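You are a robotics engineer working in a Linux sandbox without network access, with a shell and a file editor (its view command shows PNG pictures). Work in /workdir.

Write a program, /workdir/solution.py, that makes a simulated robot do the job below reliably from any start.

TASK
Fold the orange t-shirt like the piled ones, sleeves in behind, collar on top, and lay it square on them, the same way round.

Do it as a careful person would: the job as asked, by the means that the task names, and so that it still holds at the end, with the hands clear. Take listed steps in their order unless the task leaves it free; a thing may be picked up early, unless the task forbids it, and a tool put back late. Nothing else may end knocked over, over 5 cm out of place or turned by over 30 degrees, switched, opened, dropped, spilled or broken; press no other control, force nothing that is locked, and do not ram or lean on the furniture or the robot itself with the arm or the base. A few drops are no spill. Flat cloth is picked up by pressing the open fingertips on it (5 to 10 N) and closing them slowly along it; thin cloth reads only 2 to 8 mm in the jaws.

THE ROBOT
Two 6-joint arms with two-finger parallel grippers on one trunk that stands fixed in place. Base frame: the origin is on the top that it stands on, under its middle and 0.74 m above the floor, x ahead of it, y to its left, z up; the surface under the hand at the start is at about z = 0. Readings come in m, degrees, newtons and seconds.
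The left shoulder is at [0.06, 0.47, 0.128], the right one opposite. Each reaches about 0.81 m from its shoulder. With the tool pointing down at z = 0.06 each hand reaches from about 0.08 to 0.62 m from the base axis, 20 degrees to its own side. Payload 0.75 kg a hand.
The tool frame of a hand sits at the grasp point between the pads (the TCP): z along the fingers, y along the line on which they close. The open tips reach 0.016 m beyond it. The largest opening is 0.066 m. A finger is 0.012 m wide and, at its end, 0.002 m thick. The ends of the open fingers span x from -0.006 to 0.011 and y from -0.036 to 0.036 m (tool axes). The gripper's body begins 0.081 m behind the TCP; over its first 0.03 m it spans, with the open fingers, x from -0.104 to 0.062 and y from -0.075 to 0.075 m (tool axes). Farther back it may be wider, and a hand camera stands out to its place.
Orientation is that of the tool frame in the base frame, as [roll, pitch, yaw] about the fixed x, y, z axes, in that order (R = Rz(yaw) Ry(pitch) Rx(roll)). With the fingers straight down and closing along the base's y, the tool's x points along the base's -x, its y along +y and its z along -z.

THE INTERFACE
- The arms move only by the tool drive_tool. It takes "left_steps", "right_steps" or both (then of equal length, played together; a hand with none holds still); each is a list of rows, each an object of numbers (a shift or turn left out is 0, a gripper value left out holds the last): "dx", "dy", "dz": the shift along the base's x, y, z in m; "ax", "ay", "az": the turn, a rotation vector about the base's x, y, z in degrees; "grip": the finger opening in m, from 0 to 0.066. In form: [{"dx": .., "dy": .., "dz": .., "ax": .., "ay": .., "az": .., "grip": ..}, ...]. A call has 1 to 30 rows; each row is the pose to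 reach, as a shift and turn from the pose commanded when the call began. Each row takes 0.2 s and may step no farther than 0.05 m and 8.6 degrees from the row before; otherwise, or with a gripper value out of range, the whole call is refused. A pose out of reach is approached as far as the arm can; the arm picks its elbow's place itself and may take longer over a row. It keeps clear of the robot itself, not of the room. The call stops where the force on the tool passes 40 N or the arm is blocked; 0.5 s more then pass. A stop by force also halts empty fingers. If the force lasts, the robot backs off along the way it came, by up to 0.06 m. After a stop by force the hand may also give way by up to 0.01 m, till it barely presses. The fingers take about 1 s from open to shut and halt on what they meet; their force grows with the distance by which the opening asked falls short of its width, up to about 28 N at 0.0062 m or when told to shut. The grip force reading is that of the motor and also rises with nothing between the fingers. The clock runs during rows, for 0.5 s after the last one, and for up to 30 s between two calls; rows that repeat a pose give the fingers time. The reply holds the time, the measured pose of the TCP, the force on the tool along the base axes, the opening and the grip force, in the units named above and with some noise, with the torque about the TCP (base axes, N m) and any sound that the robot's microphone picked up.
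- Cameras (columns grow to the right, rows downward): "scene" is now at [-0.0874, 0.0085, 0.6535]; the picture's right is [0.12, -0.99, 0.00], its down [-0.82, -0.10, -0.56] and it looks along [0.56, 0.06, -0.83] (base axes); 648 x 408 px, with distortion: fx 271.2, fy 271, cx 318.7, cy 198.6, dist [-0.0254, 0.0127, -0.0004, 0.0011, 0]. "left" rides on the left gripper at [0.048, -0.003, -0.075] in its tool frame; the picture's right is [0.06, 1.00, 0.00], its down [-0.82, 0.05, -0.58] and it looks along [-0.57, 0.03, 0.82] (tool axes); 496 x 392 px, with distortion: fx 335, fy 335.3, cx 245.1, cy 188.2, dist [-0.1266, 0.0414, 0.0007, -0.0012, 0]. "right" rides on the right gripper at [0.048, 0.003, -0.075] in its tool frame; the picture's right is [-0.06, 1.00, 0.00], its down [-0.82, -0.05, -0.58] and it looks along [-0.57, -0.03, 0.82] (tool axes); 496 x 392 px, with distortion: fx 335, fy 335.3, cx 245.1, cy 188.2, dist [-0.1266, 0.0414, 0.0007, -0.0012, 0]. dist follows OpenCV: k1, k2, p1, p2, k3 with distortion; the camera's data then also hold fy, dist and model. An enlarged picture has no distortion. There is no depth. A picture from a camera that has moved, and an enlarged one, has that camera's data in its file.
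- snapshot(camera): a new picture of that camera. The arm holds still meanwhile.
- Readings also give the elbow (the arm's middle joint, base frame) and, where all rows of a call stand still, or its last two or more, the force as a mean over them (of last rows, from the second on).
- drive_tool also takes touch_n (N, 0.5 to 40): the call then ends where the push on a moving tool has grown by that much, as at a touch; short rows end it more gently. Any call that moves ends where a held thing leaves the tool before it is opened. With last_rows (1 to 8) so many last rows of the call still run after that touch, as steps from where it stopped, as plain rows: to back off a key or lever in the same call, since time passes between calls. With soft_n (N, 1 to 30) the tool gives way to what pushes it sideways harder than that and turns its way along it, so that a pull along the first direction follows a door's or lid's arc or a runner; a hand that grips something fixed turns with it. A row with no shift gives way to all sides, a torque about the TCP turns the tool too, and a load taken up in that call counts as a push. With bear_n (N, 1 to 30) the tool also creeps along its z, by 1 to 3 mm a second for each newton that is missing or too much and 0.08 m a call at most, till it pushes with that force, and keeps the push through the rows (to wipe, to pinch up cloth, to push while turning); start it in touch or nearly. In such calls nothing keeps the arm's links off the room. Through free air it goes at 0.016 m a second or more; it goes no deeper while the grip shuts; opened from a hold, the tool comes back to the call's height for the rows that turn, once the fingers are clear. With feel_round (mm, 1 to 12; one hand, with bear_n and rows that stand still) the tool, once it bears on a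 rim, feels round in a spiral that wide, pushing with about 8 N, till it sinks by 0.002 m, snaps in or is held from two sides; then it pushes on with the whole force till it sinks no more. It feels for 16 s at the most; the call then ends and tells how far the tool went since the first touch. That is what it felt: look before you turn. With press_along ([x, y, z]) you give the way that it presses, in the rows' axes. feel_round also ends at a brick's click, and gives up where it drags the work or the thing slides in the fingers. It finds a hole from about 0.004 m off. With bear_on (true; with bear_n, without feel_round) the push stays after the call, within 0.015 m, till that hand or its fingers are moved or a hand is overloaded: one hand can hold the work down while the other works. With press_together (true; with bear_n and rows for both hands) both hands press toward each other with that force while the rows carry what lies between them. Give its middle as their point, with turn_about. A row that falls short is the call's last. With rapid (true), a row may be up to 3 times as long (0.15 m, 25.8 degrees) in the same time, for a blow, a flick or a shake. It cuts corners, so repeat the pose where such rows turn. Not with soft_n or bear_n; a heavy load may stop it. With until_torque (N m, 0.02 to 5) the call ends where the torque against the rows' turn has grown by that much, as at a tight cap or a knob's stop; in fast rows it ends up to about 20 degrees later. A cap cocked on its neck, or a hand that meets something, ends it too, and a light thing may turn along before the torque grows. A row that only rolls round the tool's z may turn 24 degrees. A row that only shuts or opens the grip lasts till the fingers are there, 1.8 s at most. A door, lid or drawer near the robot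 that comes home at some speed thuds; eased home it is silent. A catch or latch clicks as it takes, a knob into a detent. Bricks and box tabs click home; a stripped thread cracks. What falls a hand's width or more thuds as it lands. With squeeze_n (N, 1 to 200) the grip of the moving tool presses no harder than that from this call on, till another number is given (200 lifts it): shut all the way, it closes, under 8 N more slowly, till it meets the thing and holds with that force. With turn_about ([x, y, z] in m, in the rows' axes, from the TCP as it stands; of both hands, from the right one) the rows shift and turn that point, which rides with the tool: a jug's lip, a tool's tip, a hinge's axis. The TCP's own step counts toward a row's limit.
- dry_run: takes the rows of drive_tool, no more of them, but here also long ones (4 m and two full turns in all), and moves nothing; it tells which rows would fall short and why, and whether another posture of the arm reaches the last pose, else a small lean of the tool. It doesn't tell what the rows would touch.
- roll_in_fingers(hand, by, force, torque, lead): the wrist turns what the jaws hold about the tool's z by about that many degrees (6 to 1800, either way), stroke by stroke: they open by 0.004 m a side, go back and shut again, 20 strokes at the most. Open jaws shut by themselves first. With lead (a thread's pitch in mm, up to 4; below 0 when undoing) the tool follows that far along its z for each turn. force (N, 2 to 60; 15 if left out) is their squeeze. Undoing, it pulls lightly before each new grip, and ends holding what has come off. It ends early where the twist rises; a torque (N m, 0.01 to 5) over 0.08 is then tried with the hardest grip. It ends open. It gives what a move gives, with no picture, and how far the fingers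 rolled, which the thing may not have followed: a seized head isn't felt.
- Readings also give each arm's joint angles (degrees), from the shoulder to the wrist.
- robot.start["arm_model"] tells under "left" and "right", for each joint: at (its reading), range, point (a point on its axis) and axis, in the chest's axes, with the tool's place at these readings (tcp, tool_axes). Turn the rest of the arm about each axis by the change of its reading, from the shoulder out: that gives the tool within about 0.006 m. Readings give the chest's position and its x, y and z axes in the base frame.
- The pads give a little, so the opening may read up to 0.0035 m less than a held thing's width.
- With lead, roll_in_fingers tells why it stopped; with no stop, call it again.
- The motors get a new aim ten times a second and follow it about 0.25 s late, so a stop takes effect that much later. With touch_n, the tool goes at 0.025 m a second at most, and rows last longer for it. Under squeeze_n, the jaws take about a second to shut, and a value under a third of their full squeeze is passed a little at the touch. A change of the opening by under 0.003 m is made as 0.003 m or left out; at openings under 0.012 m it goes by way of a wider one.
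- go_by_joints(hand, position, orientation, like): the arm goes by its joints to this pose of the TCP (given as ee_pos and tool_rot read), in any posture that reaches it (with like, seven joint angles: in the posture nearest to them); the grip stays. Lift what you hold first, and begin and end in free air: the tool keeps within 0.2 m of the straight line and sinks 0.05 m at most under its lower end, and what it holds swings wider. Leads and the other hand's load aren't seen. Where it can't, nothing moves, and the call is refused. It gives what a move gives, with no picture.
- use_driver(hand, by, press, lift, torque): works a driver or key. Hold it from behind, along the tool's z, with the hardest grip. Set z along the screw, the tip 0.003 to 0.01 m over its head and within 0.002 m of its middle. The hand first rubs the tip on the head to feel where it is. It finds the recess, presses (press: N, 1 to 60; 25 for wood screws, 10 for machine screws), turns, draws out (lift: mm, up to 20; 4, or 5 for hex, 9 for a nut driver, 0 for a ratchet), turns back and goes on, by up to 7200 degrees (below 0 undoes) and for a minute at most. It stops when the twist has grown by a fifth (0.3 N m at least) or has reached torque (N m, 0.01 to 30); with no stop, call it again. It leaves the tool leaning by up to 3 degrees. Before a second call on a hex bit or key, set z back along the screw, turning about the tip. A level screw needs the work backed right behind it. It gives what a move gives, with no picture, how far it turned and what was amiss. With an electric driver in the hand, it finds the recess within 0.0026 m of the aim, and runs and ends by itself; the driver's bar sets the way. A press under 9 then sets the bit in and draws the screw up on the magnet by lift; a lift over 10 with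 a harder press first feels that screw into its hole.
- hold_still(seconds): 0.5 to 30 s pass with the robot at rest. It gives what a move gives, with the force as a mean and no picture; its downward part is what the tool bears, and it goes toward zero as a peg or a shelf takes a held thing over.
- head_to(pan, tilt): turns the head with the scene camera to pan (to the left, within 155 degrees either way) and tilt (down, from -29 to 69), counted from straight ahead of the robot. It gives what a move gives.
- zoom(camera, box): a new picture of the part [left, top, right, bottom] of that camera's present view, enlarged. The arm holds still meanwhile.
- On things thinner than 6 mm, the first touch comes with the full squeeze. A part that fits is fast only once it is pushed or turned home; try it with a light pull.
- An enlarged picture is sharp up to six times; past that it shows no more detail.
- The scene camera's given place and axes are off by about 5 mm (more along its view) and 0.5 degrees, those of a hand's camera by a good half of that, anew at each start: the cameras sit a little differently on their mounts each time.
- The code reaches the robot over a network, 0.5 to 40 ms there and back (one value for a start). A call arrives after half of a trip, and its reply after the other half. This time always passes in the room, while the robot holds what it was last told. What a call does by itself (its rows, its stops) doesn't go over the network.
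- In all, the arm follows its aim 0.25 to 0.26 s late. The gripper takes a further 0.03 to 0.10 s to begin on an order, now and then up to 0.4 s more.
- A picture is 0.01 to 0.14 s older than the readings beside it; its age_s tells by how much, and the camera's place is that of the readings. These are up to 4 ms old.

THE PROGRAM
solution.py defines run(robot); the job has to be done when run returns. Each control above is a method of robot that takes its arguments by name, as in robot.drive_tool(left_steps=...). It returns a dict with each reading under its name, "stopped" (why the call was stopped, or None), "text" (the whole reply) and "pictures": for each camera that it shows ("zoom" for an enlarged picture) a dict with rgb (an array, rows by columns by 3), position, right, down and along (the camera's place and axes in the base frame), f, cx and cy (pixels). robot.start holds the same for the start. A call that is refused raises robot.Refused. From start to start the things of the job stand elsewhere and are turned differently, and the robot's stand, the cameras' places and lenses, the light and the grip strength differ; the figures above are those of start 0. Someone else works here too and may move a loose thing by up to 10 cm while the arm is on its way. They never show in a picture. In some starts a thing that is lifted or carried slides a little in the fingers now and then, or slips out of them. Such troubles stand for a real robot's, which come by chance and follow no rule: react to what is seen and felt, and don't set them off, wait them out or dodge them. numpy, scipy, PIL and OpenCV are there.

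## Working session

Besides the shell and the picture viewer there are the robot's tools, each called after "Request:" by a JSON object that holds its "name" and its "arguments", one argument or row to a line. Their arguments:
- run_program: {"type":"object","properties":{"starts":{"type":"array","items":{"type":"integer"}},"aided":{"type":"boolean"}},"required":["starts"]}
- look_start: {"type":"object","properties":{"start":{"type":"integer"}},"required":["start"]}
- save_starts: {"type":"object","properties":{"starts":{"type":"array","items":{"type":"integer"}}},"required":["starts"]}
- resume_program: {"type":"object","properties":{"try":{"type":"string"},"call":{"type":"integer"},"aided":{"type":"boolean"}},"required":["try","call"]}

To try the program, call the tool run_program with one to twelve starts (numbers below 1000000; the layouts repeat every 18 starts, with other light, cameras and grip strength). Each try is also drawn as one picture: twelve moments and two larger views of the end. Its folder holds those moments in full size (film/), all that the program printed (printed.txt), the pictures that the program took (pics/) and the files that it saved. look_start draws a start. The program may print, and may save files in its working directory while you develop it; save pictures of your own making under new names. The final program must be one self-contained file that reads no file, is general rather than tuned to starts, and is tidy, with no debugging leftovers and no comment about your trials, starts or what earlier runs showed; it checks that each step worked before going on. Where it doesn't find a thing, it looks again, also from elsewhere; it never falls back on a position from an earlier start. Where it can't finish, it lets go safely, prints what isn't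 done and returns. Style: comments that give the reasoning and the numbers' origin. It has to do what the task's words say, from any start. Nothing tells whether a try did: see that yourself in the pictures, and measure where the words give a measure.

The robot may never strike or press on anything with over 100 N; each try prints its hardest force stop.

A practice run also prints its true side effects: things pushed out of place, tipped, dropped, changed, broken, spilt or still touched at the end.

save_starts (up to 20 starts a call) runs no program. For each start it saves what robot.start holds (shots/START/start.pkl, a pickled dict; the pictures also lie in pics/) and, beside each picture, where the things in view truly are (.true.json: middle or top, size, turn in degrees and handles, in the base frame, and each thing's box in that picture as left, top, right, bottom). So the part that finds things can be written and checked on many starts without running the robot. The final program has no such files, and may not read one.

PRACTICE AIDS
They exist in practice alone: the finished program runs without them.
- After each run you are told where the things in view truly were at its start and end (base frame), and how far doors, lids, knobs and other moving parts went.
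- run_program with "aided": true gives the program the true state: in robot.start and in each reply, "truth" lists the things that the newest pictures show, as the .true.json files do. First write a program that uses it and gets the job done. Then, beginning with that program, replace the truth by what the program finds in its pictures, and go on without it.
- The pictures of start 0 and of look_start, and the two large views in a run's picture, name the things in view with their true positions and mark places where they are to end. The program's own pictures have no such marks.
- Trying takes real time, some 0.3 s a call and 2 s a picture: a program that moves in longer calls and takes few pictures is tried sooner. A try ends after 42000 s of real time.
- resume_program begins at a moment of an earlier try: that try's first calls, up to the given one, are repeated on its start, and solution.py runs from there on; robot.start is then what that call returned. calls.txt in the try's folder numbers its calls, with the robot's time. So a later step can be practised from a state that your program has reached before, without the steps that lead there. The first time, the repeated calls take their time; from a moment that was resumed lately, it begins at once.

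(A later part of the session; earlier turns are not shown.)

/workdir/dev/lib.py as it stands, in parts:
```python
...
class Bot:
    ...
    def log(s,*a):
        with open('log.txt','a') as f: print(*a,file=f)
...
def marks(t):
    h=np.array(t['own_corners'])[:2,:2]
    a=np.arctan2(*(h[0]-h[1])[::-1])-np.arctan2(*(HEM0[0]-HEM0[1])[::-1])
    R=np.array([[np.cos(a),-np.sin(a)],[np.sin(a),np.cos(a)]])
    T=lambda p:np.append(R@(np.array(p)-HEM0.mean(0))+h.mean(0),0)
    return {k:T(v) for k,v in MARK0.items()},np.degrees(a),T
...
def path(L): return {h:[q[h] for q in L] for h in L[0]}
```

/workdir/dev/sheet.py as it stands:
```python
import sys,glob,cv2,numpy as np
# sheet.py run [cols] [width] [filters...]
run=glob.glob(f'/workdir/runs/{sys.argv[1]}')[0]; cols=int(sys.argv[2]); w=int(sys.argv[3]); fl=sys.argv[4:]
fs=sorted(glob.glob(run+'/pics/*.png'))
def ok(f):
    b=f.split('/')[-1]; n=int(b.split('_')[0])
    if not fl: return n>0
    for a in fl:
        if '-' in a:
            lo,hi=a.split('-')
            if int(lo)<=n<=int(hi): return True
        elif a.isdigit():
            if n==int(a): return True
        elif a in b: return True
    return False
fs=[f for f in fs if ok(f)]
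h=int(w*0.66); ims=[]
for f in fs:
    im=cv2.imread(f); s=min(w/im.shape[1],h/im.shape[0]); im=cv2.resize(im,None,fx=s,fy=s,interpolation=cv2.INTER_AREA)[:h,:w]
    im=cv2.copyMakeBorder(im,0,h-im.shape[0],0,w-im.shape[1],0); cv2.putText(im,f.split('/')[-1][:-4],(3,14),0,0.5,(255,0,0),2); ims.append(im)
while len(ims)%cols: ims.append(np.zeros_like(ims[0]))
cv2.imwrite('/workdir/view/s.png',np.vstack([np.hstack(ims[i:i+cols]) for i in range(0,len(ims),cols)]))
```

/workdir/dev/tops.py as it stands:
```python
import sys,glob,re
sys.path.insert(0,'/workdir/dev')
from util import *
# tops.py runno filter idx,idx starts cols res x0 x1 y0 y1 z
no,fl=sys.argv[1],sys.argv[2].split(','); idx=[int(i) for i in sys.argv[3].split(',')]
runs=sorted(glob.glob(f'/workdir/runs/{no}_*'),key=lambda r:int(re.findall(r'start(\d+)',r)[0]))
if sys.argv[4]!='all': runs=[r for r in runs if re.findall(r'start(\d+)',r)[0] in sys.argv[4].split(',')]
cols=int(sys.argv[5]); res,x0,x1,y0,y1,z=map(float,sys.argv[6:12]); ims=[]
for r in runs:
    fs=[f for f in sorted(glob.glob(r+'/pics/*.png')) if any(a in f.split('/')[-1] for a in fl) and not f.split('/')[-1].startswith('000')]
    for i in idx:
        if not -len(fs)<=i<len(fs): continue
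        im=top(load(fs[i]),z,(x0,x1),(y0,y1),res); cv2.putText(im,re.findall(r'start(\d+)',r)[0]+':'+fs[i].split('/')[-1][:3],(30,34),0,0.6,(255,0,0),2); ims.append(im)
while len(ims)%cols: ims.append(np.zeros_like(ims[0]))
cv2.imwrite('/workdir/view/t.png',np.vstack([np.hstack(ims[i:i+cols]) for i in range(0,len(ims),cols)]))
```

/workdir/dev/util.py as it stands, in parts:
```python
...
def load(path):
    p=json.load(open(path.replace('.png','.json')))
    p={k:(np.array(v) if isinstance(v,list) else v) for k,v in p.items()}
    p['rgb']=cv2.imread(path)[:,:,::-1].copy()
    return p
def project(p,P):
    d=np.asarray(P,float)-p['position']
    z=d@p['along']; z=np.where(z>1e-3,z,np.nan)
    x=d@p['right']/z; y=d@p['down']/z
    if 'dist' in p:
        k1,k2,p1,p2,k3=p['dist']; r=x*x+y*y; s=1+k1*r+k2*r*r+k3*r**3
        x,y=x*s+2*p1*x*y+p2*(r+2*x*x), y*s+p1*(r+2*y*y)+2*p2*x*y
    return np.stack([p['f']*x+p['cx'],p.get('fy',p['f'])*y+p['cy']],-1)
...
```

View /workdir/start0/pics/000_scene.png

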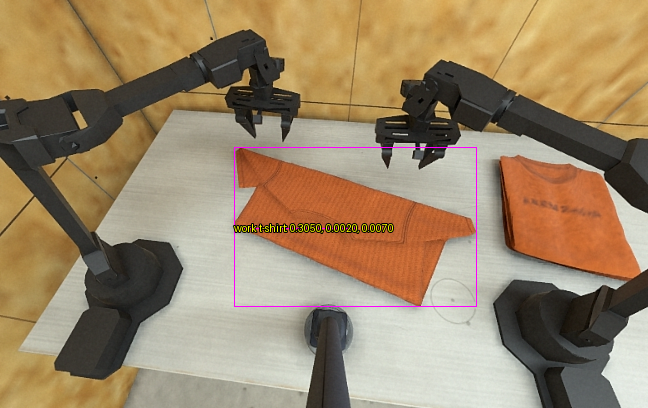

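```bash
cd /workdir; python3 dev/tops.py 006 zoom -1 1,3,8,13 2 0.0015 0.0 0.8 -0.5 0.55 0; cat runs/006_start8/log.txt
```

```text
above   t=2.4 (4s)  L [439 163  75] Fz -0.5 w 19.6/0 | R [ 466 -202   68] Fz -0.4 w 19.6/0
near    t=3.3 (9s)  L [444 158  30] Fz 1.0 w 19.6/0 | R [ 475 -196   33] Fz 0.5 w 19.6/0
bear    t=4.9 (53s)  L [444 158  21] Fz 4.6 w 19.4/0 | R [ 476 -195   24] Fz 2.2 w 19.6/0
drag    t=7.4 (163s)  L [459 336  22] Fz 5.1 w 19.4/0 | R [350   4  21] Fz 3.5 w 19.6/0
up      t=9.9 (211s)  L [456 343  94] Fz -1.9 w 19.6/0 | R [ 269 -291  149] Fz 0.5 w 19.6/0
   truth [[0.536, 0.332, 0.002], [0.334, -0.114, 0.002], [0.343, -0.167, 0.006], [0.571, 0.498, 0.018]] [0.33, 0.207, 0.01] 0.029
above   t=12.1 (220s)  L [316  14  73] Fz -1.5 w 39.4/0 | R [ 268 -292  149] Fz 0.7 w 19.6/0
near    t=13.0 (226s)  L [322  10  32] Fz 1.7 w 39.4/0 | R [ 268 -292  149] Fz -0.6 w 19.6/0
bear    t=14.6 (271s)  L [322   9  20] Fz 4.5 w 39.4/0 | R [ 268 -292  148] Fz 0.6 w 19.6/0
   truth [[0.536, 0.332, 0.002], [0.334, -0.115, 0.002], [0.343, -0.167, 0.006], [0.571, 0.498, 0.018]] [0.33, 0.207, 0.01] 0.029
close   t=15.9 (327s)  L [322   8  19] Fz 5.8 w 2.0/33 | R [ 268 -292  148] Fz -0.3 w 19.6/0
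   truth [[0.536, 0.332, 0.002], [0.333, -0.112, 0.002], [0.327, -0.158, 0.008], [0.566, 0.499, 0.018]] [0.328, 0.201, 0.01] 0.029
lift    t=18.1 (406s)  L [324 127 154] Fz 0.0 w 2.2/33 | R [ 267 -292  148] Fz -0.1 w 19.6/0
   truth [[0.536, 0.332, 0.002], [0.336, -0.112, 0.002], [0.242, 0.073, 0.013], [0.566, 0.499, 0.018]] [0.328, 0.203, 0.01] 0.151
above   t=19.8 (467s)  L [323 128 154] Fz -0.4 w 2.2/33 | R [ 314 -108   64] Fz -0.9 w 39.6/0
near    t=20.8 (496s)  L [323 128 154] Fz -0.7 w 2.2/33 | R [320 -98  27] Fz 0.6 w 39.6/0
bear    t=22.3 (572s)  L [323 128 154] Fz -0.8 w 2.2/33 | R [320 -97  16] Fz 6.7 w 39.4/0
   truth [[0.536, 0.332, 0.002], [0.336, -0.111, 0.002], [0.242, 0.073, 0.013], [0.566, 0.499, 0.018]] [0.328, 0.203, 0.01] 0.151
close   t=23.6 (627s)  L [323 128 154] Fz 0.1 w 2.2/33 | R [319 -96  17] Fz 7.6 w 2.2/33
   truth [[0.536, 0.329, 0.002], [0.323, -0.106, 0.008], [0.24, 0.072, 0.015], [0.566, 0.497, 0.018]] [0.327, 0.201, 0.01] 0.151
spread  t=27.3 (742s)  L [378 295 382] Fz -3.5 w 2.0/33 | R [ 379 -294  419] Fz -4.4 w 2.2/33
   truth [[0.495, -0.23, 0.002], [0.374, -0.3, 0.399], [0.369, 0.225, 0.22], [0.462, 0.264, 0.013]] [0.382, 0.311, 0.178] 0.418
hang    t=30.0 (798s)  L [437 289 584] Fz 4.3 w 2.0/33 | R [ 439 -292  622] Fz 2.1 w 2.4/33
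   truth [[0.471, -0.335, 0.166], [0.447, -0.298, 0.613], [0.442, 0.225, 0.422], [0.521, 0.203, 0.036]] [0.461, 0.329, 0.394] 0.629
lay     t=32.8 (850s)  L [185 303 353] Fz 0.7 w 1.9/33 | R [ 184 -300  396] Fz 1.5 w 2.2/34
   truth [[0.314, -0.328, 0.002], [0.175, -0.306, 0.376], [0.15, 0.221, 0.203], [0.473, 0.201, 0.008]] [0.209, 0.339, 0.15] 0.393
lay     t=36.4 (933s)  L [528 299  27] Fz 0.1 w 1.9/33 | R [ 566 -302   24] Fz 0.5 w 2.2/33
   truth [[0.327, -0.329, 0.002], [0.556, -0.309, 0.007], [0.387, 0.216, 0.014], [0.484, 0.2, 0.001]] [0.356, 0.347, 0.002] 0.027
open    t=37.9 (970s)  L [530 299  26] Fz 0.8 w 29.9/0 | R [ 566 -301   24] Fz -0.3 w 30.3/0
up      t=41.0 (1006s)  L [252 500 300] Fz -2.1 w 29.9/0 | R [ 258 -502  301] Fz 1.4 w 30.3/0
   truth [[0.327, -0.329, 0.002], [0.57, -0.311, 0.016], [0.387, 0.215, 0.014], [0.483, 0.199, 0.001]] [0.356, 0.347, 0.002] 0.025
```

View /workdir/view/t.png

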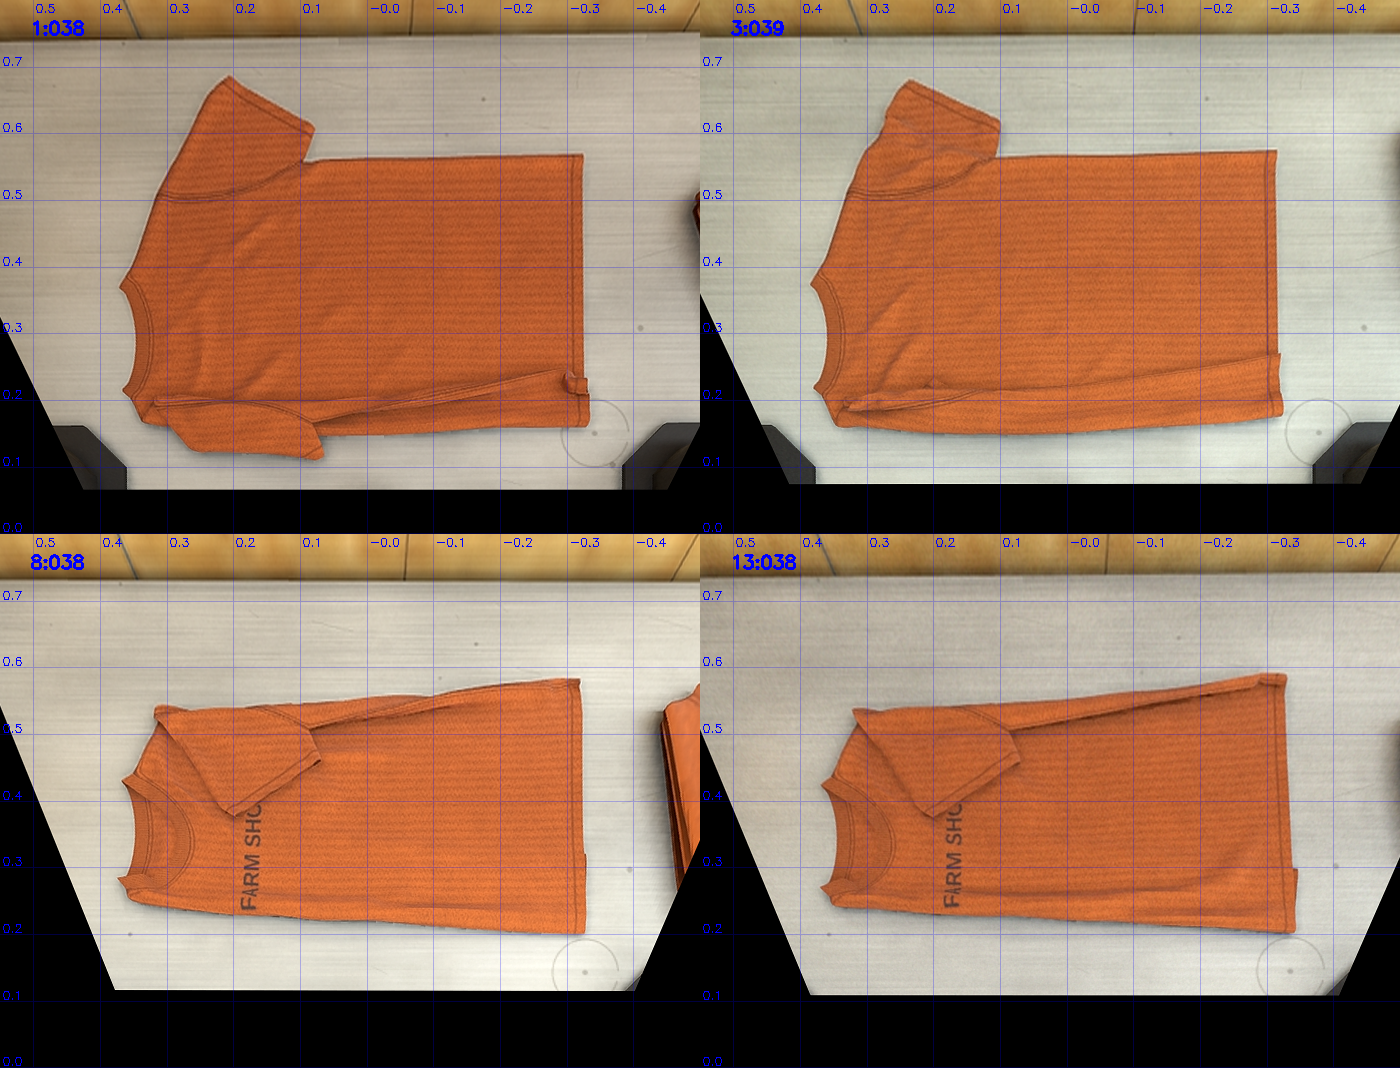

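```bash
cd /workdir; python3 dev/sheet.py 006_start8 4 420; cat runs/006_start8/calls.txt | cut -c1-200 | head -50; for s in 1 3 6 13 14; do grep -E "^(bear|close|lift)" runs/006_start$s/log.txt; echo; done
```

```text
1 1.1 s head_to
2 2.4 s drive_tool
3 3.3 s drive_tool
4 4.9 s drive_tool
5 7.4 s drive_tool
6 9.9 s drive_tool
7 9.9 s zoom
8 10.0 s snapshot
9 12.1 s drive_tool
10 13.0 s drive_tool
11 14.6 s drive_tool
12 14.6 s snapshot
13 15.9 s drive_tool
14 15.9 s snapshot
15 18.1 s drive_tool
16 18.1 s snapshot
17 18.1 s zoom
18 19.8 s drive_tool
19 20.8 s drive_tool
20 22.3 s drive_tool
21 22.3 s snapshot
22 23.6 s drive_tool
23 23.6 s snapshot
24 27.3 s drive_tool
25 27.3 s snapshot
26 30.0 s drive_tool
27 30.1 s snapshot
28 32.8 s drive_tool
29 32.8 s snapshot
30 36.4 s drive_tool
31 36.4 s snapshot
32 37.9 s drive_tool
33 41.0 s drive_tool
34 41.1 s snapshot
35 41.1 s zoom
bear    t=4.9 (60s)  L [403 117  23] Fz 4.1 w 50.0/0 | R [ 354 -220  211] Fz 0.0 w 66.0/0
bear    t=13.1 (238s)  L [338   5  22] Fz 5.2 w 40.0/0 | R [ 270 -300  151] Fz 1.1 w 66.0/0
close   t=14.8 (320s)  L [338   6  22] Fz 3.5 w 4.8/27 | R [ 270 -300  151] Fz -0.1 w 66.0/0
lift    t=16.9 (399s)  L [341 124 162] Fz -1.0 w 4.4/27 | R [ 270 -300  151] Fz -0.3 w 66.0/0
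bear    t=20.9 (569s)  L [340 124 162] Fz -0.3 w 4.4/27 | R [361 -96  17] Fz 8.1 w 39.7/0
close   t=22.2 (636s)  L [340 125 162] Fz 0.0 w 4.4/27 | R [360 -95  17] Fz 8.1 w 2.1/27

bear    t=5.2 (64s)  L [494 102  23] Fz 4.2 w 20.4/0 | R [ 392 -239   22] Fz 3.4 w 20.2/0
bear    t=15.6 (326s)  L [324   6  23] Fz 10.9 w 39.5/0 | R [ 266 -292  149] Fz 0.0 w 20.2/0
close   t=17.6 (426s)  L [325   8  24] Fz 5.8 w 4.2/33 | R [ 266 -292  149] Fz 0.9 w 20.2/0
lift    t=19.7 (512s)  L [326 123 165] Fz 0.4 w 3.8/33 | R [ 265 -293  149] Fz -0.5 w 20.2/0
bear    t=23.8 (668s)  L [325 124 165] Fz 0.3 w 3.8/33 | R [ 328 -101   17] Fz 9.7 w 39.8/0
close   t=25.1 (719s)  L [325 124 166] Fz -2.3 w 3.8/33 | R [ 329 -100   17] Fz 7.9 w 2.0/33

bear    t=5.1 (67s)  L [491 203  24] Fz 3.9 w 20.1/0 | R [ 338 -122   23] Fz 5.5 w 20.5/0
bear    t=14.3 (272s)  L [319  10  24] Fz 11.9 w 40.3/0 | R [ 266 -293  150] Fz 0.8 w 20.5/0
close   t=16.1 (357s)  L [319  12  24] Fz 6.9 w 7.6/20 | R [ 266 -294  150] Fz -0.1 w 20.5/0
lift    t=18.3 (456s)  L [320 129 166] Fz -1.0 w 7.2/18 | R [ 265 -294  150] Fz -1.4 w 20.5/0
bear    t=22.8 (712s)  L [319 130 166] Fz -0.9 w 7.2/18 | R [252  51  18] Fz 13.9 w 41.0/2
close   t=24.2 (777s)  L [319 130 166] Fz -1.5 w 7.2/18 | R [254  52  18] Fz 7.1 w 1.5/30

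bear    t=5.1 (60s)  L [457  79  23] Fz 3.2 w 50.0/0 | R [ 371 -190  211] Fz 0.7 w 66.0/0
bear    t=13.8 (243s)  L [347 -13  21] Fz 4.8 w 40.1/0 | R [ 269 -300  153] Fz -0.2 w 66.0/0
close   t=19.3 (462s)  L [349 -12  20] Fz 5.1 w 2.6/9 | R [ 268 -300  153] Fz 0.6 w 66.0/0
lift    t=21.6 (563s)  L [349 105 158] Fz 0.1 w 2.4/9 | R [ 268 -300  153] Fz 0.8 w 66.0/0
bear    t=25.6 (704s)  L [349 106 159] Fz -0.1 w 2.4/9 | R [ 332 -122   16] Fz 10.9 w 40.1/1
close   t=26.9 (747s)  L [349 106 159] Fz 0.0 w 2.4/9 | R [ 332 -120   16] Fz 6.9 w 3.2/33

bear    t=5.0 (29s)  L [359 192  27] Fz 1.6 w 50.2/0 | R [ 334 -251  238] Fz 1.1 w 66.1/0
close   t=6.3 (59s)  L [359 193  24] Fz 1.2 w 0.0/18 | R [ 334 -251  238] Fz 0.1 w 66.1/0
bear    t=16.8 (107s)  L [338 -78  36] Fz -1.0 w 39.9/0 | R [ 270 -299  151] Fz -0.4 w 66.1/0
close   t=18.1 (139s)  L [338 -78  33] Fz -1.1 w 0.0/25 | R [ 270 -299  151] Fz -0.1 w 66.1/0
lift    t=19.1 (149s)  L [338 -82  79] Fz -0.2 w 0.0/26 | R [ 270 -299  151] Fz 0.6 w 66.1/0
bear    t=22.6 (226s)  L [338 -81  78] Fz 0.8 w 0.0/26 | R [ 384 -323   21] Fz 6.2 w 39.9/0
close   t=23.9 (273s)  L [338 -81  78] Fz 0.3 w 0.0/26 | R [ 383 -321   21] Fz 7.8 w 3.0/33
```

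View /workdir/view/s.png

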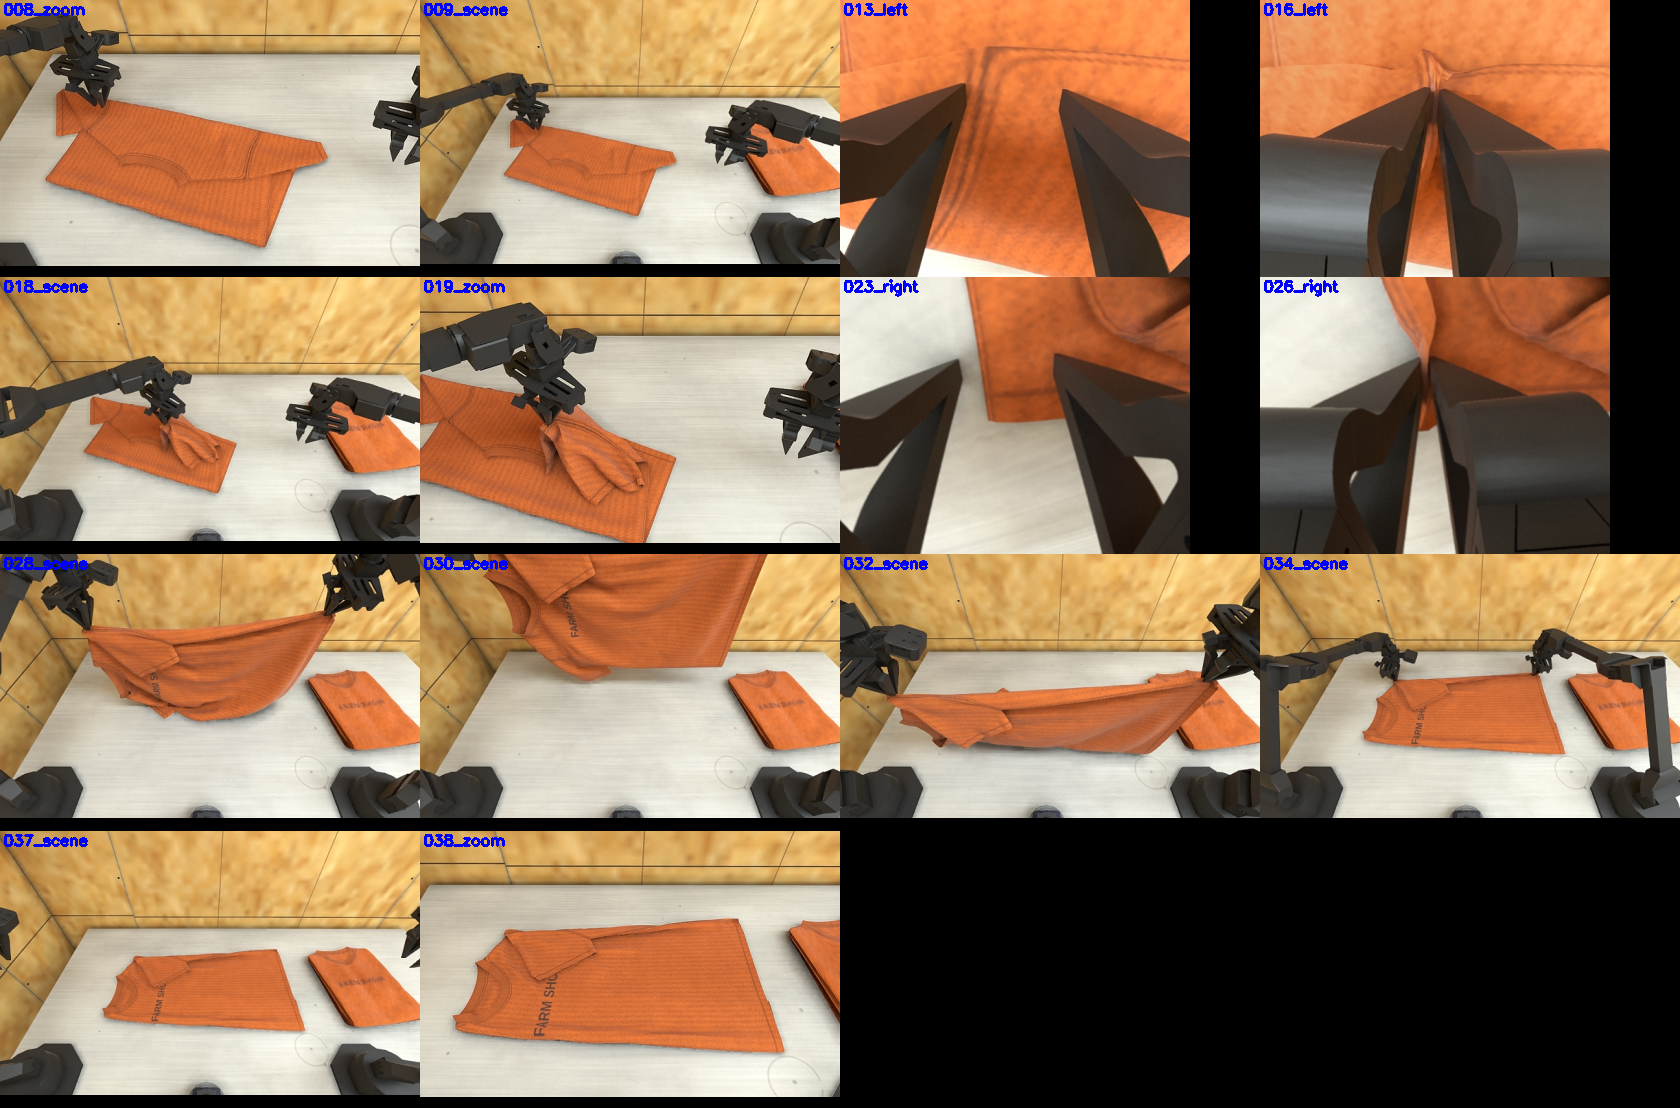

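```bash
cd /workdir; cat > dev/seg0.py <<'E'
import sys,pickle,json; sys.path.insert(0,'/workdir/dev')
from util import *
s=pickle.load(open('shots/0/start.pkl','rb'))
print(s.keys()); print({k:(v.shape if hasattr(v,'shape') and v.ndim>1 else v) for k,v in s['pictures']['scene'].items()})
print(json.dumps(s['arm_model']['left'],default=str)[:1500])
ims=[]
for n in range(18):
    s=pickle.load(open(f'shots/{n}/start.pkl','rb')); p=s['pictures']['scene']
    rgb=cv2.GaussianBlur(p['rgb'].astype(np.float32),(0,0),0.7)+8
    L=np.log(rgb)
    a=L[...,0]-L[...,1]; b=L[...,1]-L[...,2]
    t=json.load(open(f'shots/{n}/pics/000_scene.true.json'))
    t=t if isinstance(t,list) else t['things']
    c=np.mean(np.array([x for x in t if x['name']=='work t-shirt'][0]['own_corners']),0)
    def at(P):
        u,v=project({k:np.array(v) if isinstance(v,(list,tuple)) else v for k,v in p.items()},np.array(P)).round().astype(int); u=np.clip(u,3,640);v=np.clip(v,3,400)
        return [round(float(np.median(x[v-3:v+4,u-3:u+4])),2) for x in (a,b)]+[int(np.median(p['rgb'][v-3:v+4,u-3:u+4].max(-1)))]
    print(n,'shirt',at(c-[0.08,0,0]),'table',at([0.1,-0.12,0]),'wall',at([1.2,0.2,0]), s['head pan, tilt'] if 'head pan, tilt' in s else '')
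    ims.append(cv2.resize(np.clip((a-0.5*b)*400+60,0,255).astype(np.uint8),None,fx=0.6,fy=0.6,interpolation=cv2.INTER_AREA))
cv2.imwrite('view/s.png',np.vstack([np.hstack(ims[i:i+4]) for i in range(0,16,4)]))
E
python3 dev/seg0.py
```

```text
dict_keys(['stopped', 'text', 't', 'left_ee_pos', 'left_tool_rot', 'left_wrist_force', 'left_wrist_torque', 'left_width', 'left_gripper_force', 'left_joint angles', 'left_elbow', 'right_ee_pos', 'right_tool_rot', 'right_wrist_force', 'right_wrist_torque', 'right_width', 'right_gripper_force', 'right_joint angles', 'right_elbow', 'chest position', 'chest axes', 'head pan, tilt', 'pictures', 'arm_model'])
{'position': array([-0.0874,  0.0085,  0.6535]), 'right': array([ 0.1156, -0.9933,  0.    ]), 'down': array([-0.8229, -0.0958, -0.5601]), 'along': array([ 0.5564,  0.0648, -0.8284]), 'f': 271.2, 'cx': 318.7, 'cy': 198.6, 'fy': 271.0, 'dist': array([-0.0254,  0.0127, -0.0004,  0.0011,  0.    ]), 'model': 'radial', 'age_s': 0.054, 'rgb': (408, 648, 3)}
{"at": [42.43, 14.06, 0.0, 74.79, -0.02, 92.0, 42.16], "range": [[-175.0, 175.0], [-104.0, 70.0], [0.0, 0.0], [2.0, 178.0], [-175.0, 175.0], [-105.0, 126.0], [-175.0, 175.0]], "point": [[0.06, 0.47, -0.048], [0.06, 0.47, 0.0], [0.06, 0.47, 0.0], [0.1564, 0.3818, 0.2766], [0.304, 0.2469, 0.2806], [0.3778, 0.1795, 0.2825], [0.3767, 0.1805, 0.1778]], "axis": [[0.0, 0.0, -1.0], [0.6747, 0.7381, 0.0], [0.0, 0.0, 0.0], [0.6747, 0.7381, 0.0], [-0.7379, 0.6746, -0.0199], [0.6747, 0.7381, 0.0004], [0.0108, -0.0104, 0.9999]], "slides": [false, false, false, false, false, false, false], "tcp": [0.3757, 0.1815, 0.0828], "tool_axes": [[-0.9999, 0.004, 0.01], [0.0041, 0.9999, 0.0103], [-0.01, 0.0104, -0.9999]]}
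0 shirt [0.6, 0.6, 192] table [-0.02, 0.04, 178] wall [0.23, 0.58, 194] [6.6, 55.9]
1 shirt [0.67, 0.62, 182] table [0.03, 0.07, 198] wall [0.22, 0.48, 198] [-13.3, 49.8]
2 shirt [0.68, 0.7, 159] table [0.03, 0.12, 190] wall [0.3, 0.65, 165] [18.7, 63.0]
3 shirt [0.59, 0.59, 197] table [-0.03, 0.06, 227] wall [0.2, 0.51, 189] [1.7, 47.9]
4 shirt [0.64, 0.58, 160] table [-0.0, 0.04, 188] wall [0.25, 0.6, 167] [-1.8, 57.0]
5 shirt [0.64, 0.6, 185] table [-0.0, 0.09, 217] wall [0.21, 0.55, 197] [24.1, 65.5]
6 shirt [0.56, 0.52, 145] table [-0.08, -0.01, 191] wall [0.18, 0.52, 159] [4.5, 54.3]
7 shirt [0.68, 0.66, 166] table [0.04, 0.1, 180] wall [0.25, 0.55, 182] [-16.2, 54.3]
8 shirt [0.63, 0.6, 202] table [0.01, 0.06, 234] wall [0.2, 0.46, 230] [-1.5, 43.5]
9 shirt [0.62, 0.59, 159] table [-0.03, 0.03, 206] wall [0.19, 0.5, 181] [4.1, 53.7]
10 shirt [0.69, 0.73, 179] table [0.04, 0.15, 202] wall [0.32, 0.71, 181] [9.4, 50.3]
11 shirt [0.61, 0.56, 164] table [-0.01, 0.03, 177] wall [0.15, 0.2, 46] [-11.7, 52.1]
12 shirt [0.67, 0.57, 130] table [0.02, 0.01, 158] wall [0.27, 0.52, 148] [-3.9, 48.2]
13 shirt [0.63, 0.58, 195] table [0.0, 0.04, 206] wall [0.2, 0.47, 195] [-3.4, 58.7]
14 shirt [0.69, 0.62, 144] table [0.05, 0.06, 161] wall [0.07, 0.07, 43] [1.1, 65.6]
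15 shirt [0.68, 0.67, 150] table [0.03, 0.1, 168] wall [0.23, 0.53, 160] [9.0, 63.1]
16 shirt [0.64, 0.59, 158] table [0.01, 0.04, 172] wall [0.2, 0.46, 172] [4.7, 56.3]
17 shirt [0.64, 0.56, 147] table [-0.01, 0.02, 178] wall [0.19, 0.45, 166] [-5.3, 54.5]
```

View /workdir/view/s.png

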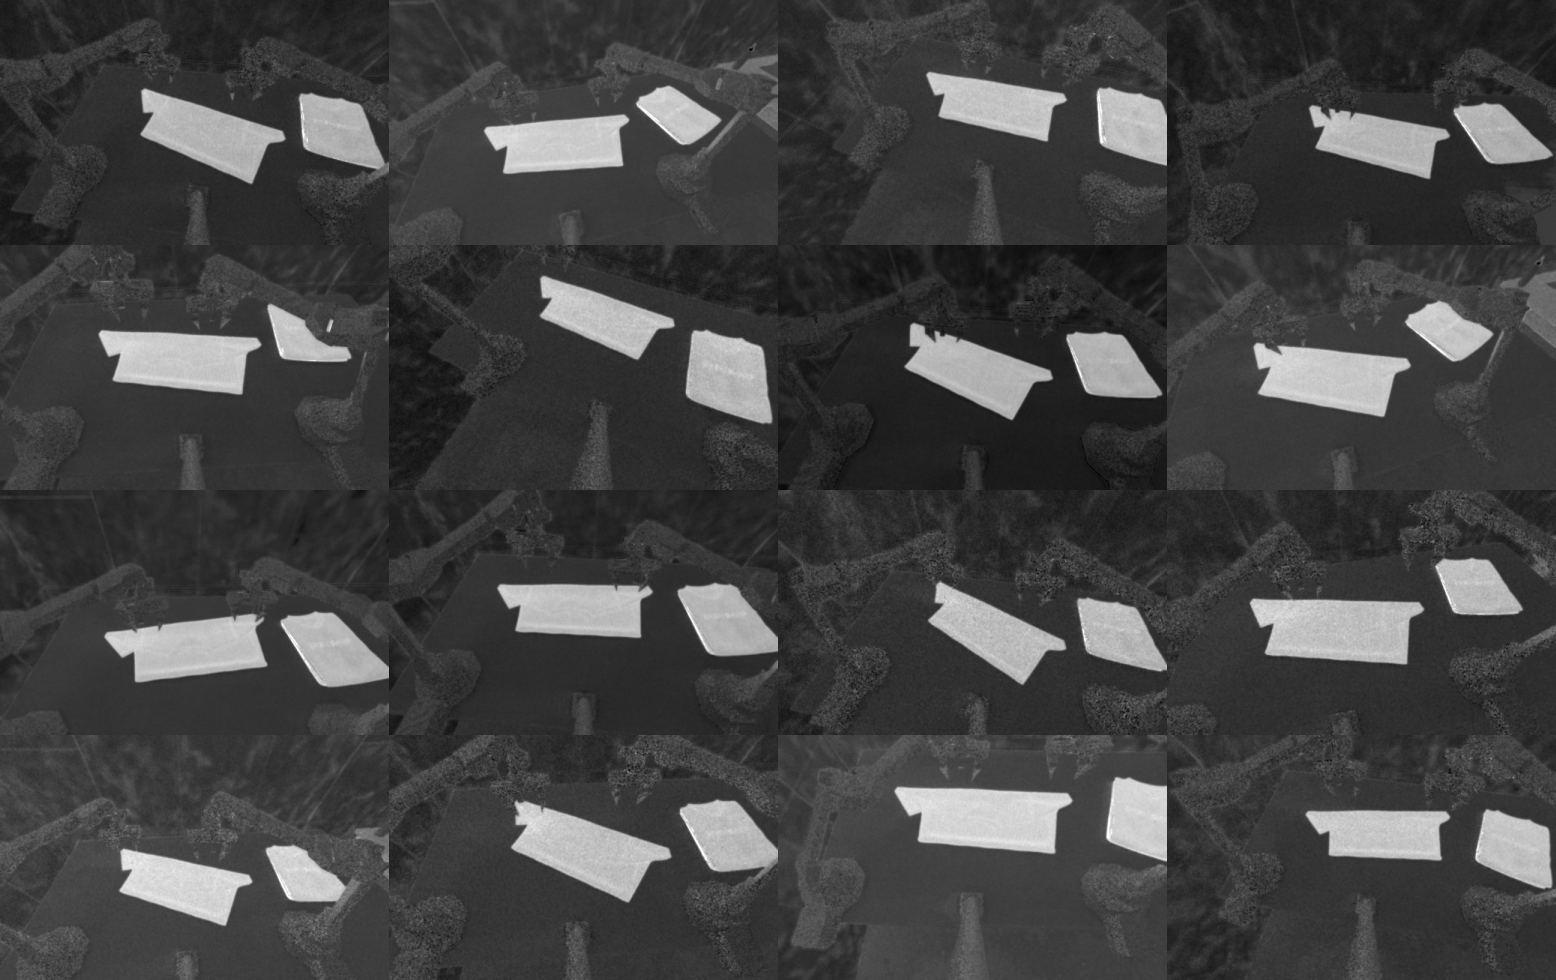

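```bash
cd /workdir; cat > dev/seg1.py <<'E'
import sys,pickle,json; sys.path.insert(0,'/workdir/dev')
from util import *
from lib import marks
acc=[];rgbs=[]
res=0.001
# shirt frame: origin S_R-ish, x axis = start-0 yaw -19 rotated
A=np.radians(-19); O=np.array([0.231,-0.177])
xs=np.arange(0.25,-0.25,-res); ys=np.arange(0.7,-0.25,-res)
X,Y=np.meshgrid(xs,ys,indexing='ij')
P0=np.stack([O[0]+np.cos(A)*X-np.sin(A)*Y,O[1]+np.sin(A)*X+np.cos(A)*Y],-1)
for n in range(18):
    s=pickle.load(open(f'shots/{n}/start.pkl','rb')); p=s['pictures']['scene']
    t=json.load(open(f'shots/{n}/pics/000_scene.true.json')); t=t if isinstance(t,list) else t['things']
    m,a,T=marks([x for x in t if x['name']=='work t-shirt'][0])
    o=T((0,0)); ex=T((1,0))-o; ey=T((0,1))-o
    P=o+P0[...,:1]*ex+P0[...,1:]*ey+[0,0,0.006]
    uv=np.nan_to_num(project(p,P),nan=-10).astype(np.float32)
    im=cv2.remap(p['rgb'],uv[...,0],uv[...,1],cv2.INTER_CUBIC)
    L=np.log(cv2.GaussianBlur(im.astype(np.float32),(0,0),1)+8); f=L[...,0]-1.5*L[...,1]+0.5*L[...,2]
    acc.append(f>0.12); rgbs.append(im)
m=np.mean(acc,0); im=np.median(rgbs,0).astype(np.uint8)[:,:,::-1].copy()
c=max(cv2.findContours((m>0.5).astype(np.uint8),0,1)[0],key=cv2.contourArea); q=cv2.approxPolyDP(c,4,True)[:,0]
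print([(round(xs[r],3),round(ys[k],3)) for k,r in q]); cv2.polylines(im,[q],True,(255,0,0),1)
inv=lambda p:(np.array([[np.cos(A),np.sin(A)],[-np.sin(A),np.cos(A)]])@(np.array(p)-O)).round(3)
for k,p in dict(SRp=(0.246,-0.158),HRp=(0.243,-0.272),HR=(0.259,-0.288),FR=(0.077,-0.203),d1=(0.39,0.17),d2=(0.27,-0.17),SL=(0.37,0.228)).items():
    w=inv(p); print(k,w); cv2.circle(im,(int((0.7-w[1])/res),int((0.25-w[0])/res)),3,(0,255,0),-1)
cv2.imwrite('view/s.png',np.vstack([im,cv2.cvtColor((m*255).astype(np.uint8),cv2.COLOR_GRAY2BGR)]))
E
python3 dev/seg1.py
```

```text
[(np.float64(0.122), np.float64(-0.158)), (np.float64(0.151), np.float64(-0.142)), (np.float64(0.125), np.float64(0.334)), (np.float64(0.111), np.float64(0.421)), (np.float64(0.114), np.float64(0.46)), (np.float64(0.107), np.float64(0.485)), (np.float64(0.105), np.float64(0.574)), (np.float64(0.098), np.float64(0.583)), (np.float64(0.08), np.float64(0.584)), (np.float64(-0.033), np.float64(0.493)), (np.float64(-0.032), np.float64(0.474)), (np.float64(-0.018), np.float64(0.454)), (np.float64(-0.021), np.float64(0.444)), (np.float64(-0.131), np.float64(0.434)), (np.float64(-0.144), np.float64(0.426)), (np.float64(-0.148), np.float64(0.397)), (np.float64(-0.14), np.float64(-0.068)), (np.float64(-0.133), np.float64(-0.074)), (np.float64(0.049), np.float64(-0.095)), (np.float64(0.063), np.float64(-0.105)), (np.float64(0.095), np.float64(-0.151))]
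SRp [0.008 0.023]
HRp [ 0.042 -0.086]
HR [ 0.063 -0.096]
FR [-0.137 -0.075]
d1 [0.037 0.38 ]
d2 [0.035 0.019]
SL [-0.     0.428]
```

View /workdir/view/s.png

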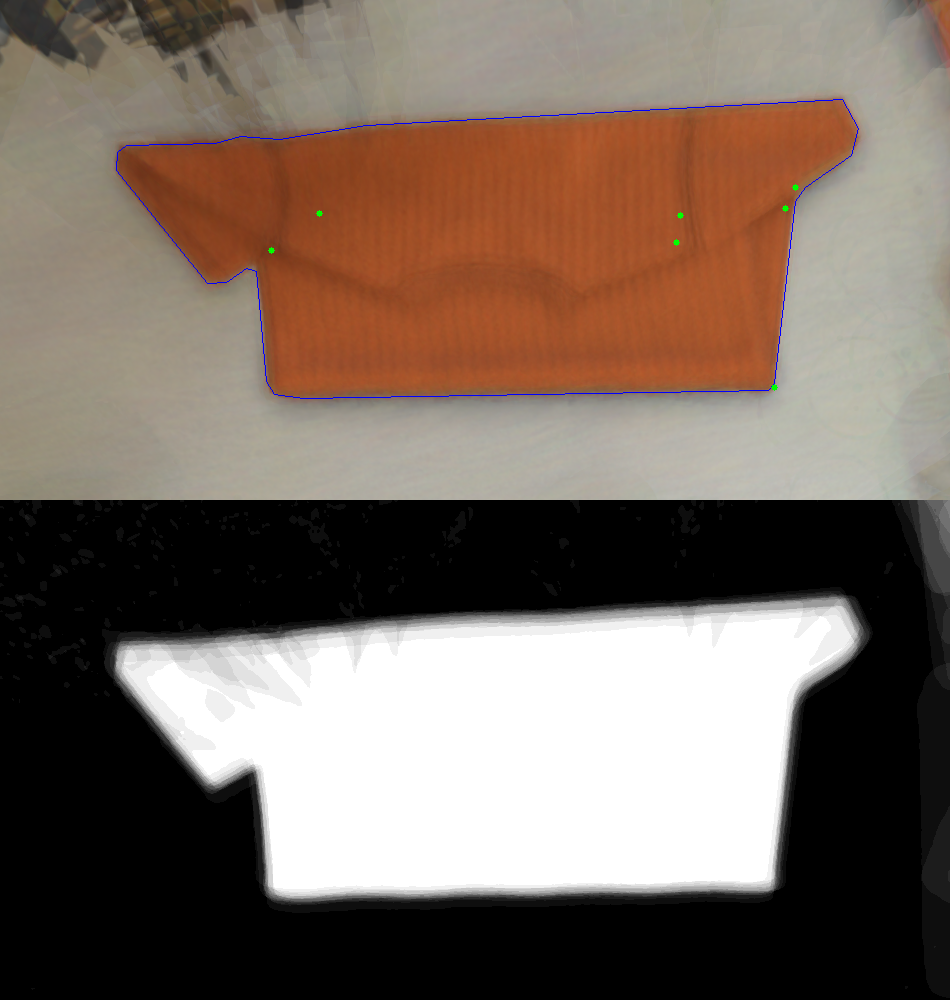

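```bash
cd /workdir; grep -v truth runs/006_start14/log.txt | head -24; for s in 1 3 6 13; do grep -E "^(above|near|bear)" runs/006_start$s/log.txt | cut -c1-150; echo; done; python3 - <<'E'
import pickle
s=pickle.load(open('/workdir/shots/0/start.pkl','rb')); print(s['text'][:1500])
E
cat runs/006_start14/printed.txt | tail
```

```text
above   t=2.8 (5s)  L [355 194  65] Fz -0.6 w 50.2/0 | R [ 334 -251  238] Fz 0.7 w 66.1/0
near    t=3.5 (6s)  L [359 192  39] Fz 0.8 w 50.2/0 | R [ 334 -251  238] Fz -0.2 w 66.1/0
bear    t=5.0 (29s)  L [359 192  27] Fz 1.6 w 50.2/0 | R [ 334 -251  238] Fz 1.1 w 66.1/0
close   t=6.3 (59s)  L [359 193  24] Fz 1.2 w 0.0/18 | R [ 334 -251  238] Fz 0.1 w 66.1/0
drag    t=8.2 (78s)  L [316 428  39] Fz 0.0 w 0.0/19 | R [ 334 -251  238] Fz -0.3 w 66.1/0
open    t=9.5 (81s)  L [315 429  39] Fz -0.9 w 39.9/0 | R [ 334 -251  238] Fz 0.9 w 66.1/0
up      t=11.4 (85s)  L [312 427 115] Fz -1.7 w 39.9/0 | R [ 270 -298  152] Fz 0.7 w 66.1/0
above   t=14.6 (96s)  L [338 -81  67] Fz 0.8 w 39.9/0 | R [ 270 -299  151] Fz 0.4 w 66.1/0
near    t=15.3 (98s)  L [338 -81  68] Fz 0.8 w 39.9/0 | R [ 270 -299  151] Fz 1.1 w 66.1/0
bear    t=16.8 (107s)  L [338 -78  36] Fz -1.0 w 39.9/0 | R [ 270 -299  151] Fz -0.4 w 66.1/0
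close   t=18.1 (139s)  L [338 -78  33] Fz -1.1 w 0.0/25 | R [ 270 -299  151] Fz -0.1 w 66.1/0
lift    t=19.1 (149s)  L [338 -82  79] Fz -0.2 w 0.0/26 | R [ 270 -299  151] Fz 0.6 w 66.1/0
above   t=20.2 (156s)  L [338 -81  78] Fz -0.2 w 0.0/26 | R [ 369 -329   66] Fz -0.1 w 39.9/0
near    t=21.1 (169s)  L [338 -81  78] Fz 1.0 w 0.0/26 | R [ 383 -323   26] Fz 1.0 w 39.9/0
bear    t=22.6 (226s)  L [338 -81  78] Fz 0.8 w 0.0/26 | R [ 384 -323   21] Fz 6.2 w 39.9/0
close   t=23.9 (273s)  L [338 -81  78] Fz 0.3 w 0.0/26 | R [ 383 -321   21] Fz 7.8 w 3.0/33
spread  t=24.9 (311s)  L [337 -77  70] Fz -0.5 w 0.0/26 | R [ 378 -324   33] Fz -1.9 w 3.0/32
hang    t=30.0 (484s)  L [594 292 576] Fz 0.3 w 0.0/26 | R [ 600 -291  582] Fz 1.0 w 2.7/33
lay     t=34.7 (705s)  L [128 301  42] Fz 1.0 w 0.0/26 | R [  97 -303   42] Fz 0.9 w 2.7/33
open    t=35.8 (741s)  L [127 302  39] Fz 0.4 w 30.0/0 | R [  97 -303   40] Fz 0.5 w 29.6/0
up      t=38.5 (769s)  L [248 498 295] Fz -2.1 w 30.0/0 | R [ 247 -498  294] Fz -2.4 w 29.6/0
above   t=2.5 (4s)  L [402 117  75] Fz 0.5 w 50.0/0 | R [ 354 -220  211] Fz 1.1 w 66.0/0
near    t=3.4 (11s)  L [402 118  29] Fz 0.8 w 50.0/0 | R [ 354 -220  211] Fz 0.7 w 66.0/0
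bear    t=4.9 (60s)  L [403 117  23] Fz 4.1 w 50.0/0 | R [ 354 -220  211] Fz 0.0 w 66.0/0
above   t=10.9 (187s)  L [334  13  68] Fz -1.2 w 40.0/0 | R [ 270 -300  151] Fz 0.9 w 66.0/0
near    t=11.6 (191s)  L [337   6  35] Fz 0.1 w 40.0/0 | R [ 270 -300  151] Fz 1.4 w 66.0/0
bear    t=13.1 (238s)  L [338   5  22] Fz 5.2 w 40.0/0 | R [ 270 -300  151] Fz 1.1 w 66.0/0
above   t=18.5 (460s)  L [340 124 162] Fz -1.1 w 4.4/27 | R [ 358 -109   63] Fz 0.0 w 40.0/0
near    t=19.4 (489s)  L [340 124 162] Fz -0.4 w 4.4/27 | R [360 -98  27] Fz 1.5 w 40.0/0
bear    t=20.9 (569s)  L [340 124 162] Fz -0.3 w 4.4/27 | R [361 -96  17] Fz 8.1 w 39.7/0

above   t=2.7 (5s)  L [490 116  71] Fz -0.7 w 20.5/0 | R [ 389 -238   75] Fz 0.9 w 20.2/0
near    t=3.6 (9s)  L [494 103  31] Fz 1.4 w 20.5/0 | R [ 392 -239   28] Fz 0.5 w 20.2/0
bear    t=5.2 (64s)  L [494 102  23] Fz 4.2 w 20.4/0 | R [ 392 -239   22] Fz 3.4 w 20.2/0
above   t=12.6 (240s)  L [322  13  75] Fz -0.6 w 40.6/0 | R [ 266 -292  149] Fz -0.5 w 20.2/0
near    t=13.5 (248s)  L [324   8  31] Fz 0.9 w 40.6/0 | R [ 266 -292  149] Fz -0.4 w 20.2/0
bear    t=15.6 (326s)  L [324   6  23] Fz 10.9 w 39.5/0 | R [ 266 -292  149] Fz 0.0 w 20.2/0
above   t=21.3 (583s)  L [325 124 165] Fz -0.4 w 3.8/33 | R [ 319 -114   67] Fz -0.6 w 40.2/0
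near    t=22.3 (616s)  L [325 124 165] Fz 0.1 w 3.8/33 | R [ 327 -103   24] Fz 0.3 w 40.2/0
bear    t=23.8 (668s)  L [325 124 165] Fz 0.3 w 3.8/33 | R [ 328 -101   17] Fz 9.7 w 39.8/0

above   t=2.6 (5s)  L [483 211  71] Fz -0.1 w 20.1/0 | R [ 338 -124   75] Fz 0.9 w 20.5/0
near    t=3.6 (13s)  L [491 203  32] Fz 1.4 w 20.1/0 | R [ 337 -121   28] Fz 1.4 w 20.5/0
bear    t=5.1 (67s)  L [491 203  24] Fz 3.9 w 20.1/0 | R [ 338 -122   23] Fz 5.5 w 20.5/0
above   t=11.8 (210s)  L [316  17  72] Fz -0.6 w 40.3/0 | R [ 266 -293  150] Fz -0.5 w 20.5/0
near    t=12.8 (219s)  L [318  11  33] Fz 1.7 w 40.3/0 | R [ 266 -293  150] Fz 0.2 w 20.5/0
bear    t=14.3 (272s)  L [319  10  24] Fz 11.9 w 40.3/0 | R [ 266 -293  150] Fz 0.8 w 20.5/0
above   t=20.5 (580s)  L [320 130 166] Fz -0.6 w 7.2/18 | R [248  42  61] Fz 0.3 w 40.3/0
near    t=21.3 (623s)  L [319 130 166] Fz -0.4 w 7.2/17 | R [251  51  28] Fz 1.3 w 40.3/0
bear    t=22.8 (712s)  L [319 130 166] Fz -0.9 w 7.2/18 | R [252  51  18] Fz 13.9 w 41.0/2

above   t=2.7 (5s)  L [448  86  70] Fz -0.9 w 50.0/0 | R [ 371 -190  211] Fz 0.5 w 66.0/0
near    t=3.6 (10s)  L [456  79  33] Fz 0.2 w 50.0/0 | R [ 371 -190  211] Fz 0.2 w 66.0/0
bear    t=5.1 (60s)  L [457  79  23] Fz 3.2 w 50.0/0 | R [ 371 -190  211] Fz 0.7 w 66.0/0
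above   t=11.3 (193s)  L [340  -9  76] Fz -0.3 w 39.9/0 | R [ 269 -300  153] Fz 0.7 w 66.0/0
near    t=12.2 (199s)  L [347 -13  33] Fz -0.1 w 39.9/0 | R [ 269 -300  153] Fz -0.5 w 66.0/0
bear    t=13.8 (243s)  L [347 -13  21] Fz 4.8 w 40.1/0 | R [ 269 -300  153] Fz -0.2 w 66.0/0
above   t=23.2 (624s)  L [349 106 158] Fz -0.1 w 2.4/9 | R [ 325 -131   64] Fz 0.0 w 39.9/0
near    t=24.1 (654s)  L [349 106 158] Fz 0.1 w 2.4/9 | R [ 332 -122   27] Fz 1.3 w 39.9/0
bear    t=25.6 (704s)  L [349 106 159] Fz -0.1 w 2.4/9 | R [ 332 -122   16] Fz 10.9 w 40.1/1

t: 0.0
left_ee_pos: [0.3758, 0.1815, 0.2108]
left_tool_rot: [179.4, -0.6, 179.8]
left_wrist_force: [-0.4, 0.5, -0.1]
left_wrist_torque: [-0.01, 0.0, 0.02]
left_width: 0.0661
left_gripper_force: 0.1
left_joint angles: [42.4, 14.1, 0.0, 74.8, 0.0, 92.0, 42.2]
left_elbow: [0.1559, 0.3819, 0.4051]
right_ee_pos: [0.323, -0.1391, 0.2104]
right_tool_rot: [-179.3, -0.7, -179.7]
right_wrist_force: [0.5, 0.5, -0.9]
right_wrist_torque: [0.03, 0.03, 0.02]
right_width: 0.0661
right_gripper_force: 0.0
right_joint angles: [51.5, 13.1, 0.0, 76.2, 0.1, 91.6, 51.1]
right_elbow: [0.139, -0.371, 0.407]
chest position: [-0.0002, 0.0, 0.1278]
chest axes: [[1.0, 0.0, 0.0], [0.0, 1.0, 0.0], [0.0, 0.0, 1.0]]
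head pan, tilt: [6.6, 55.9]
```

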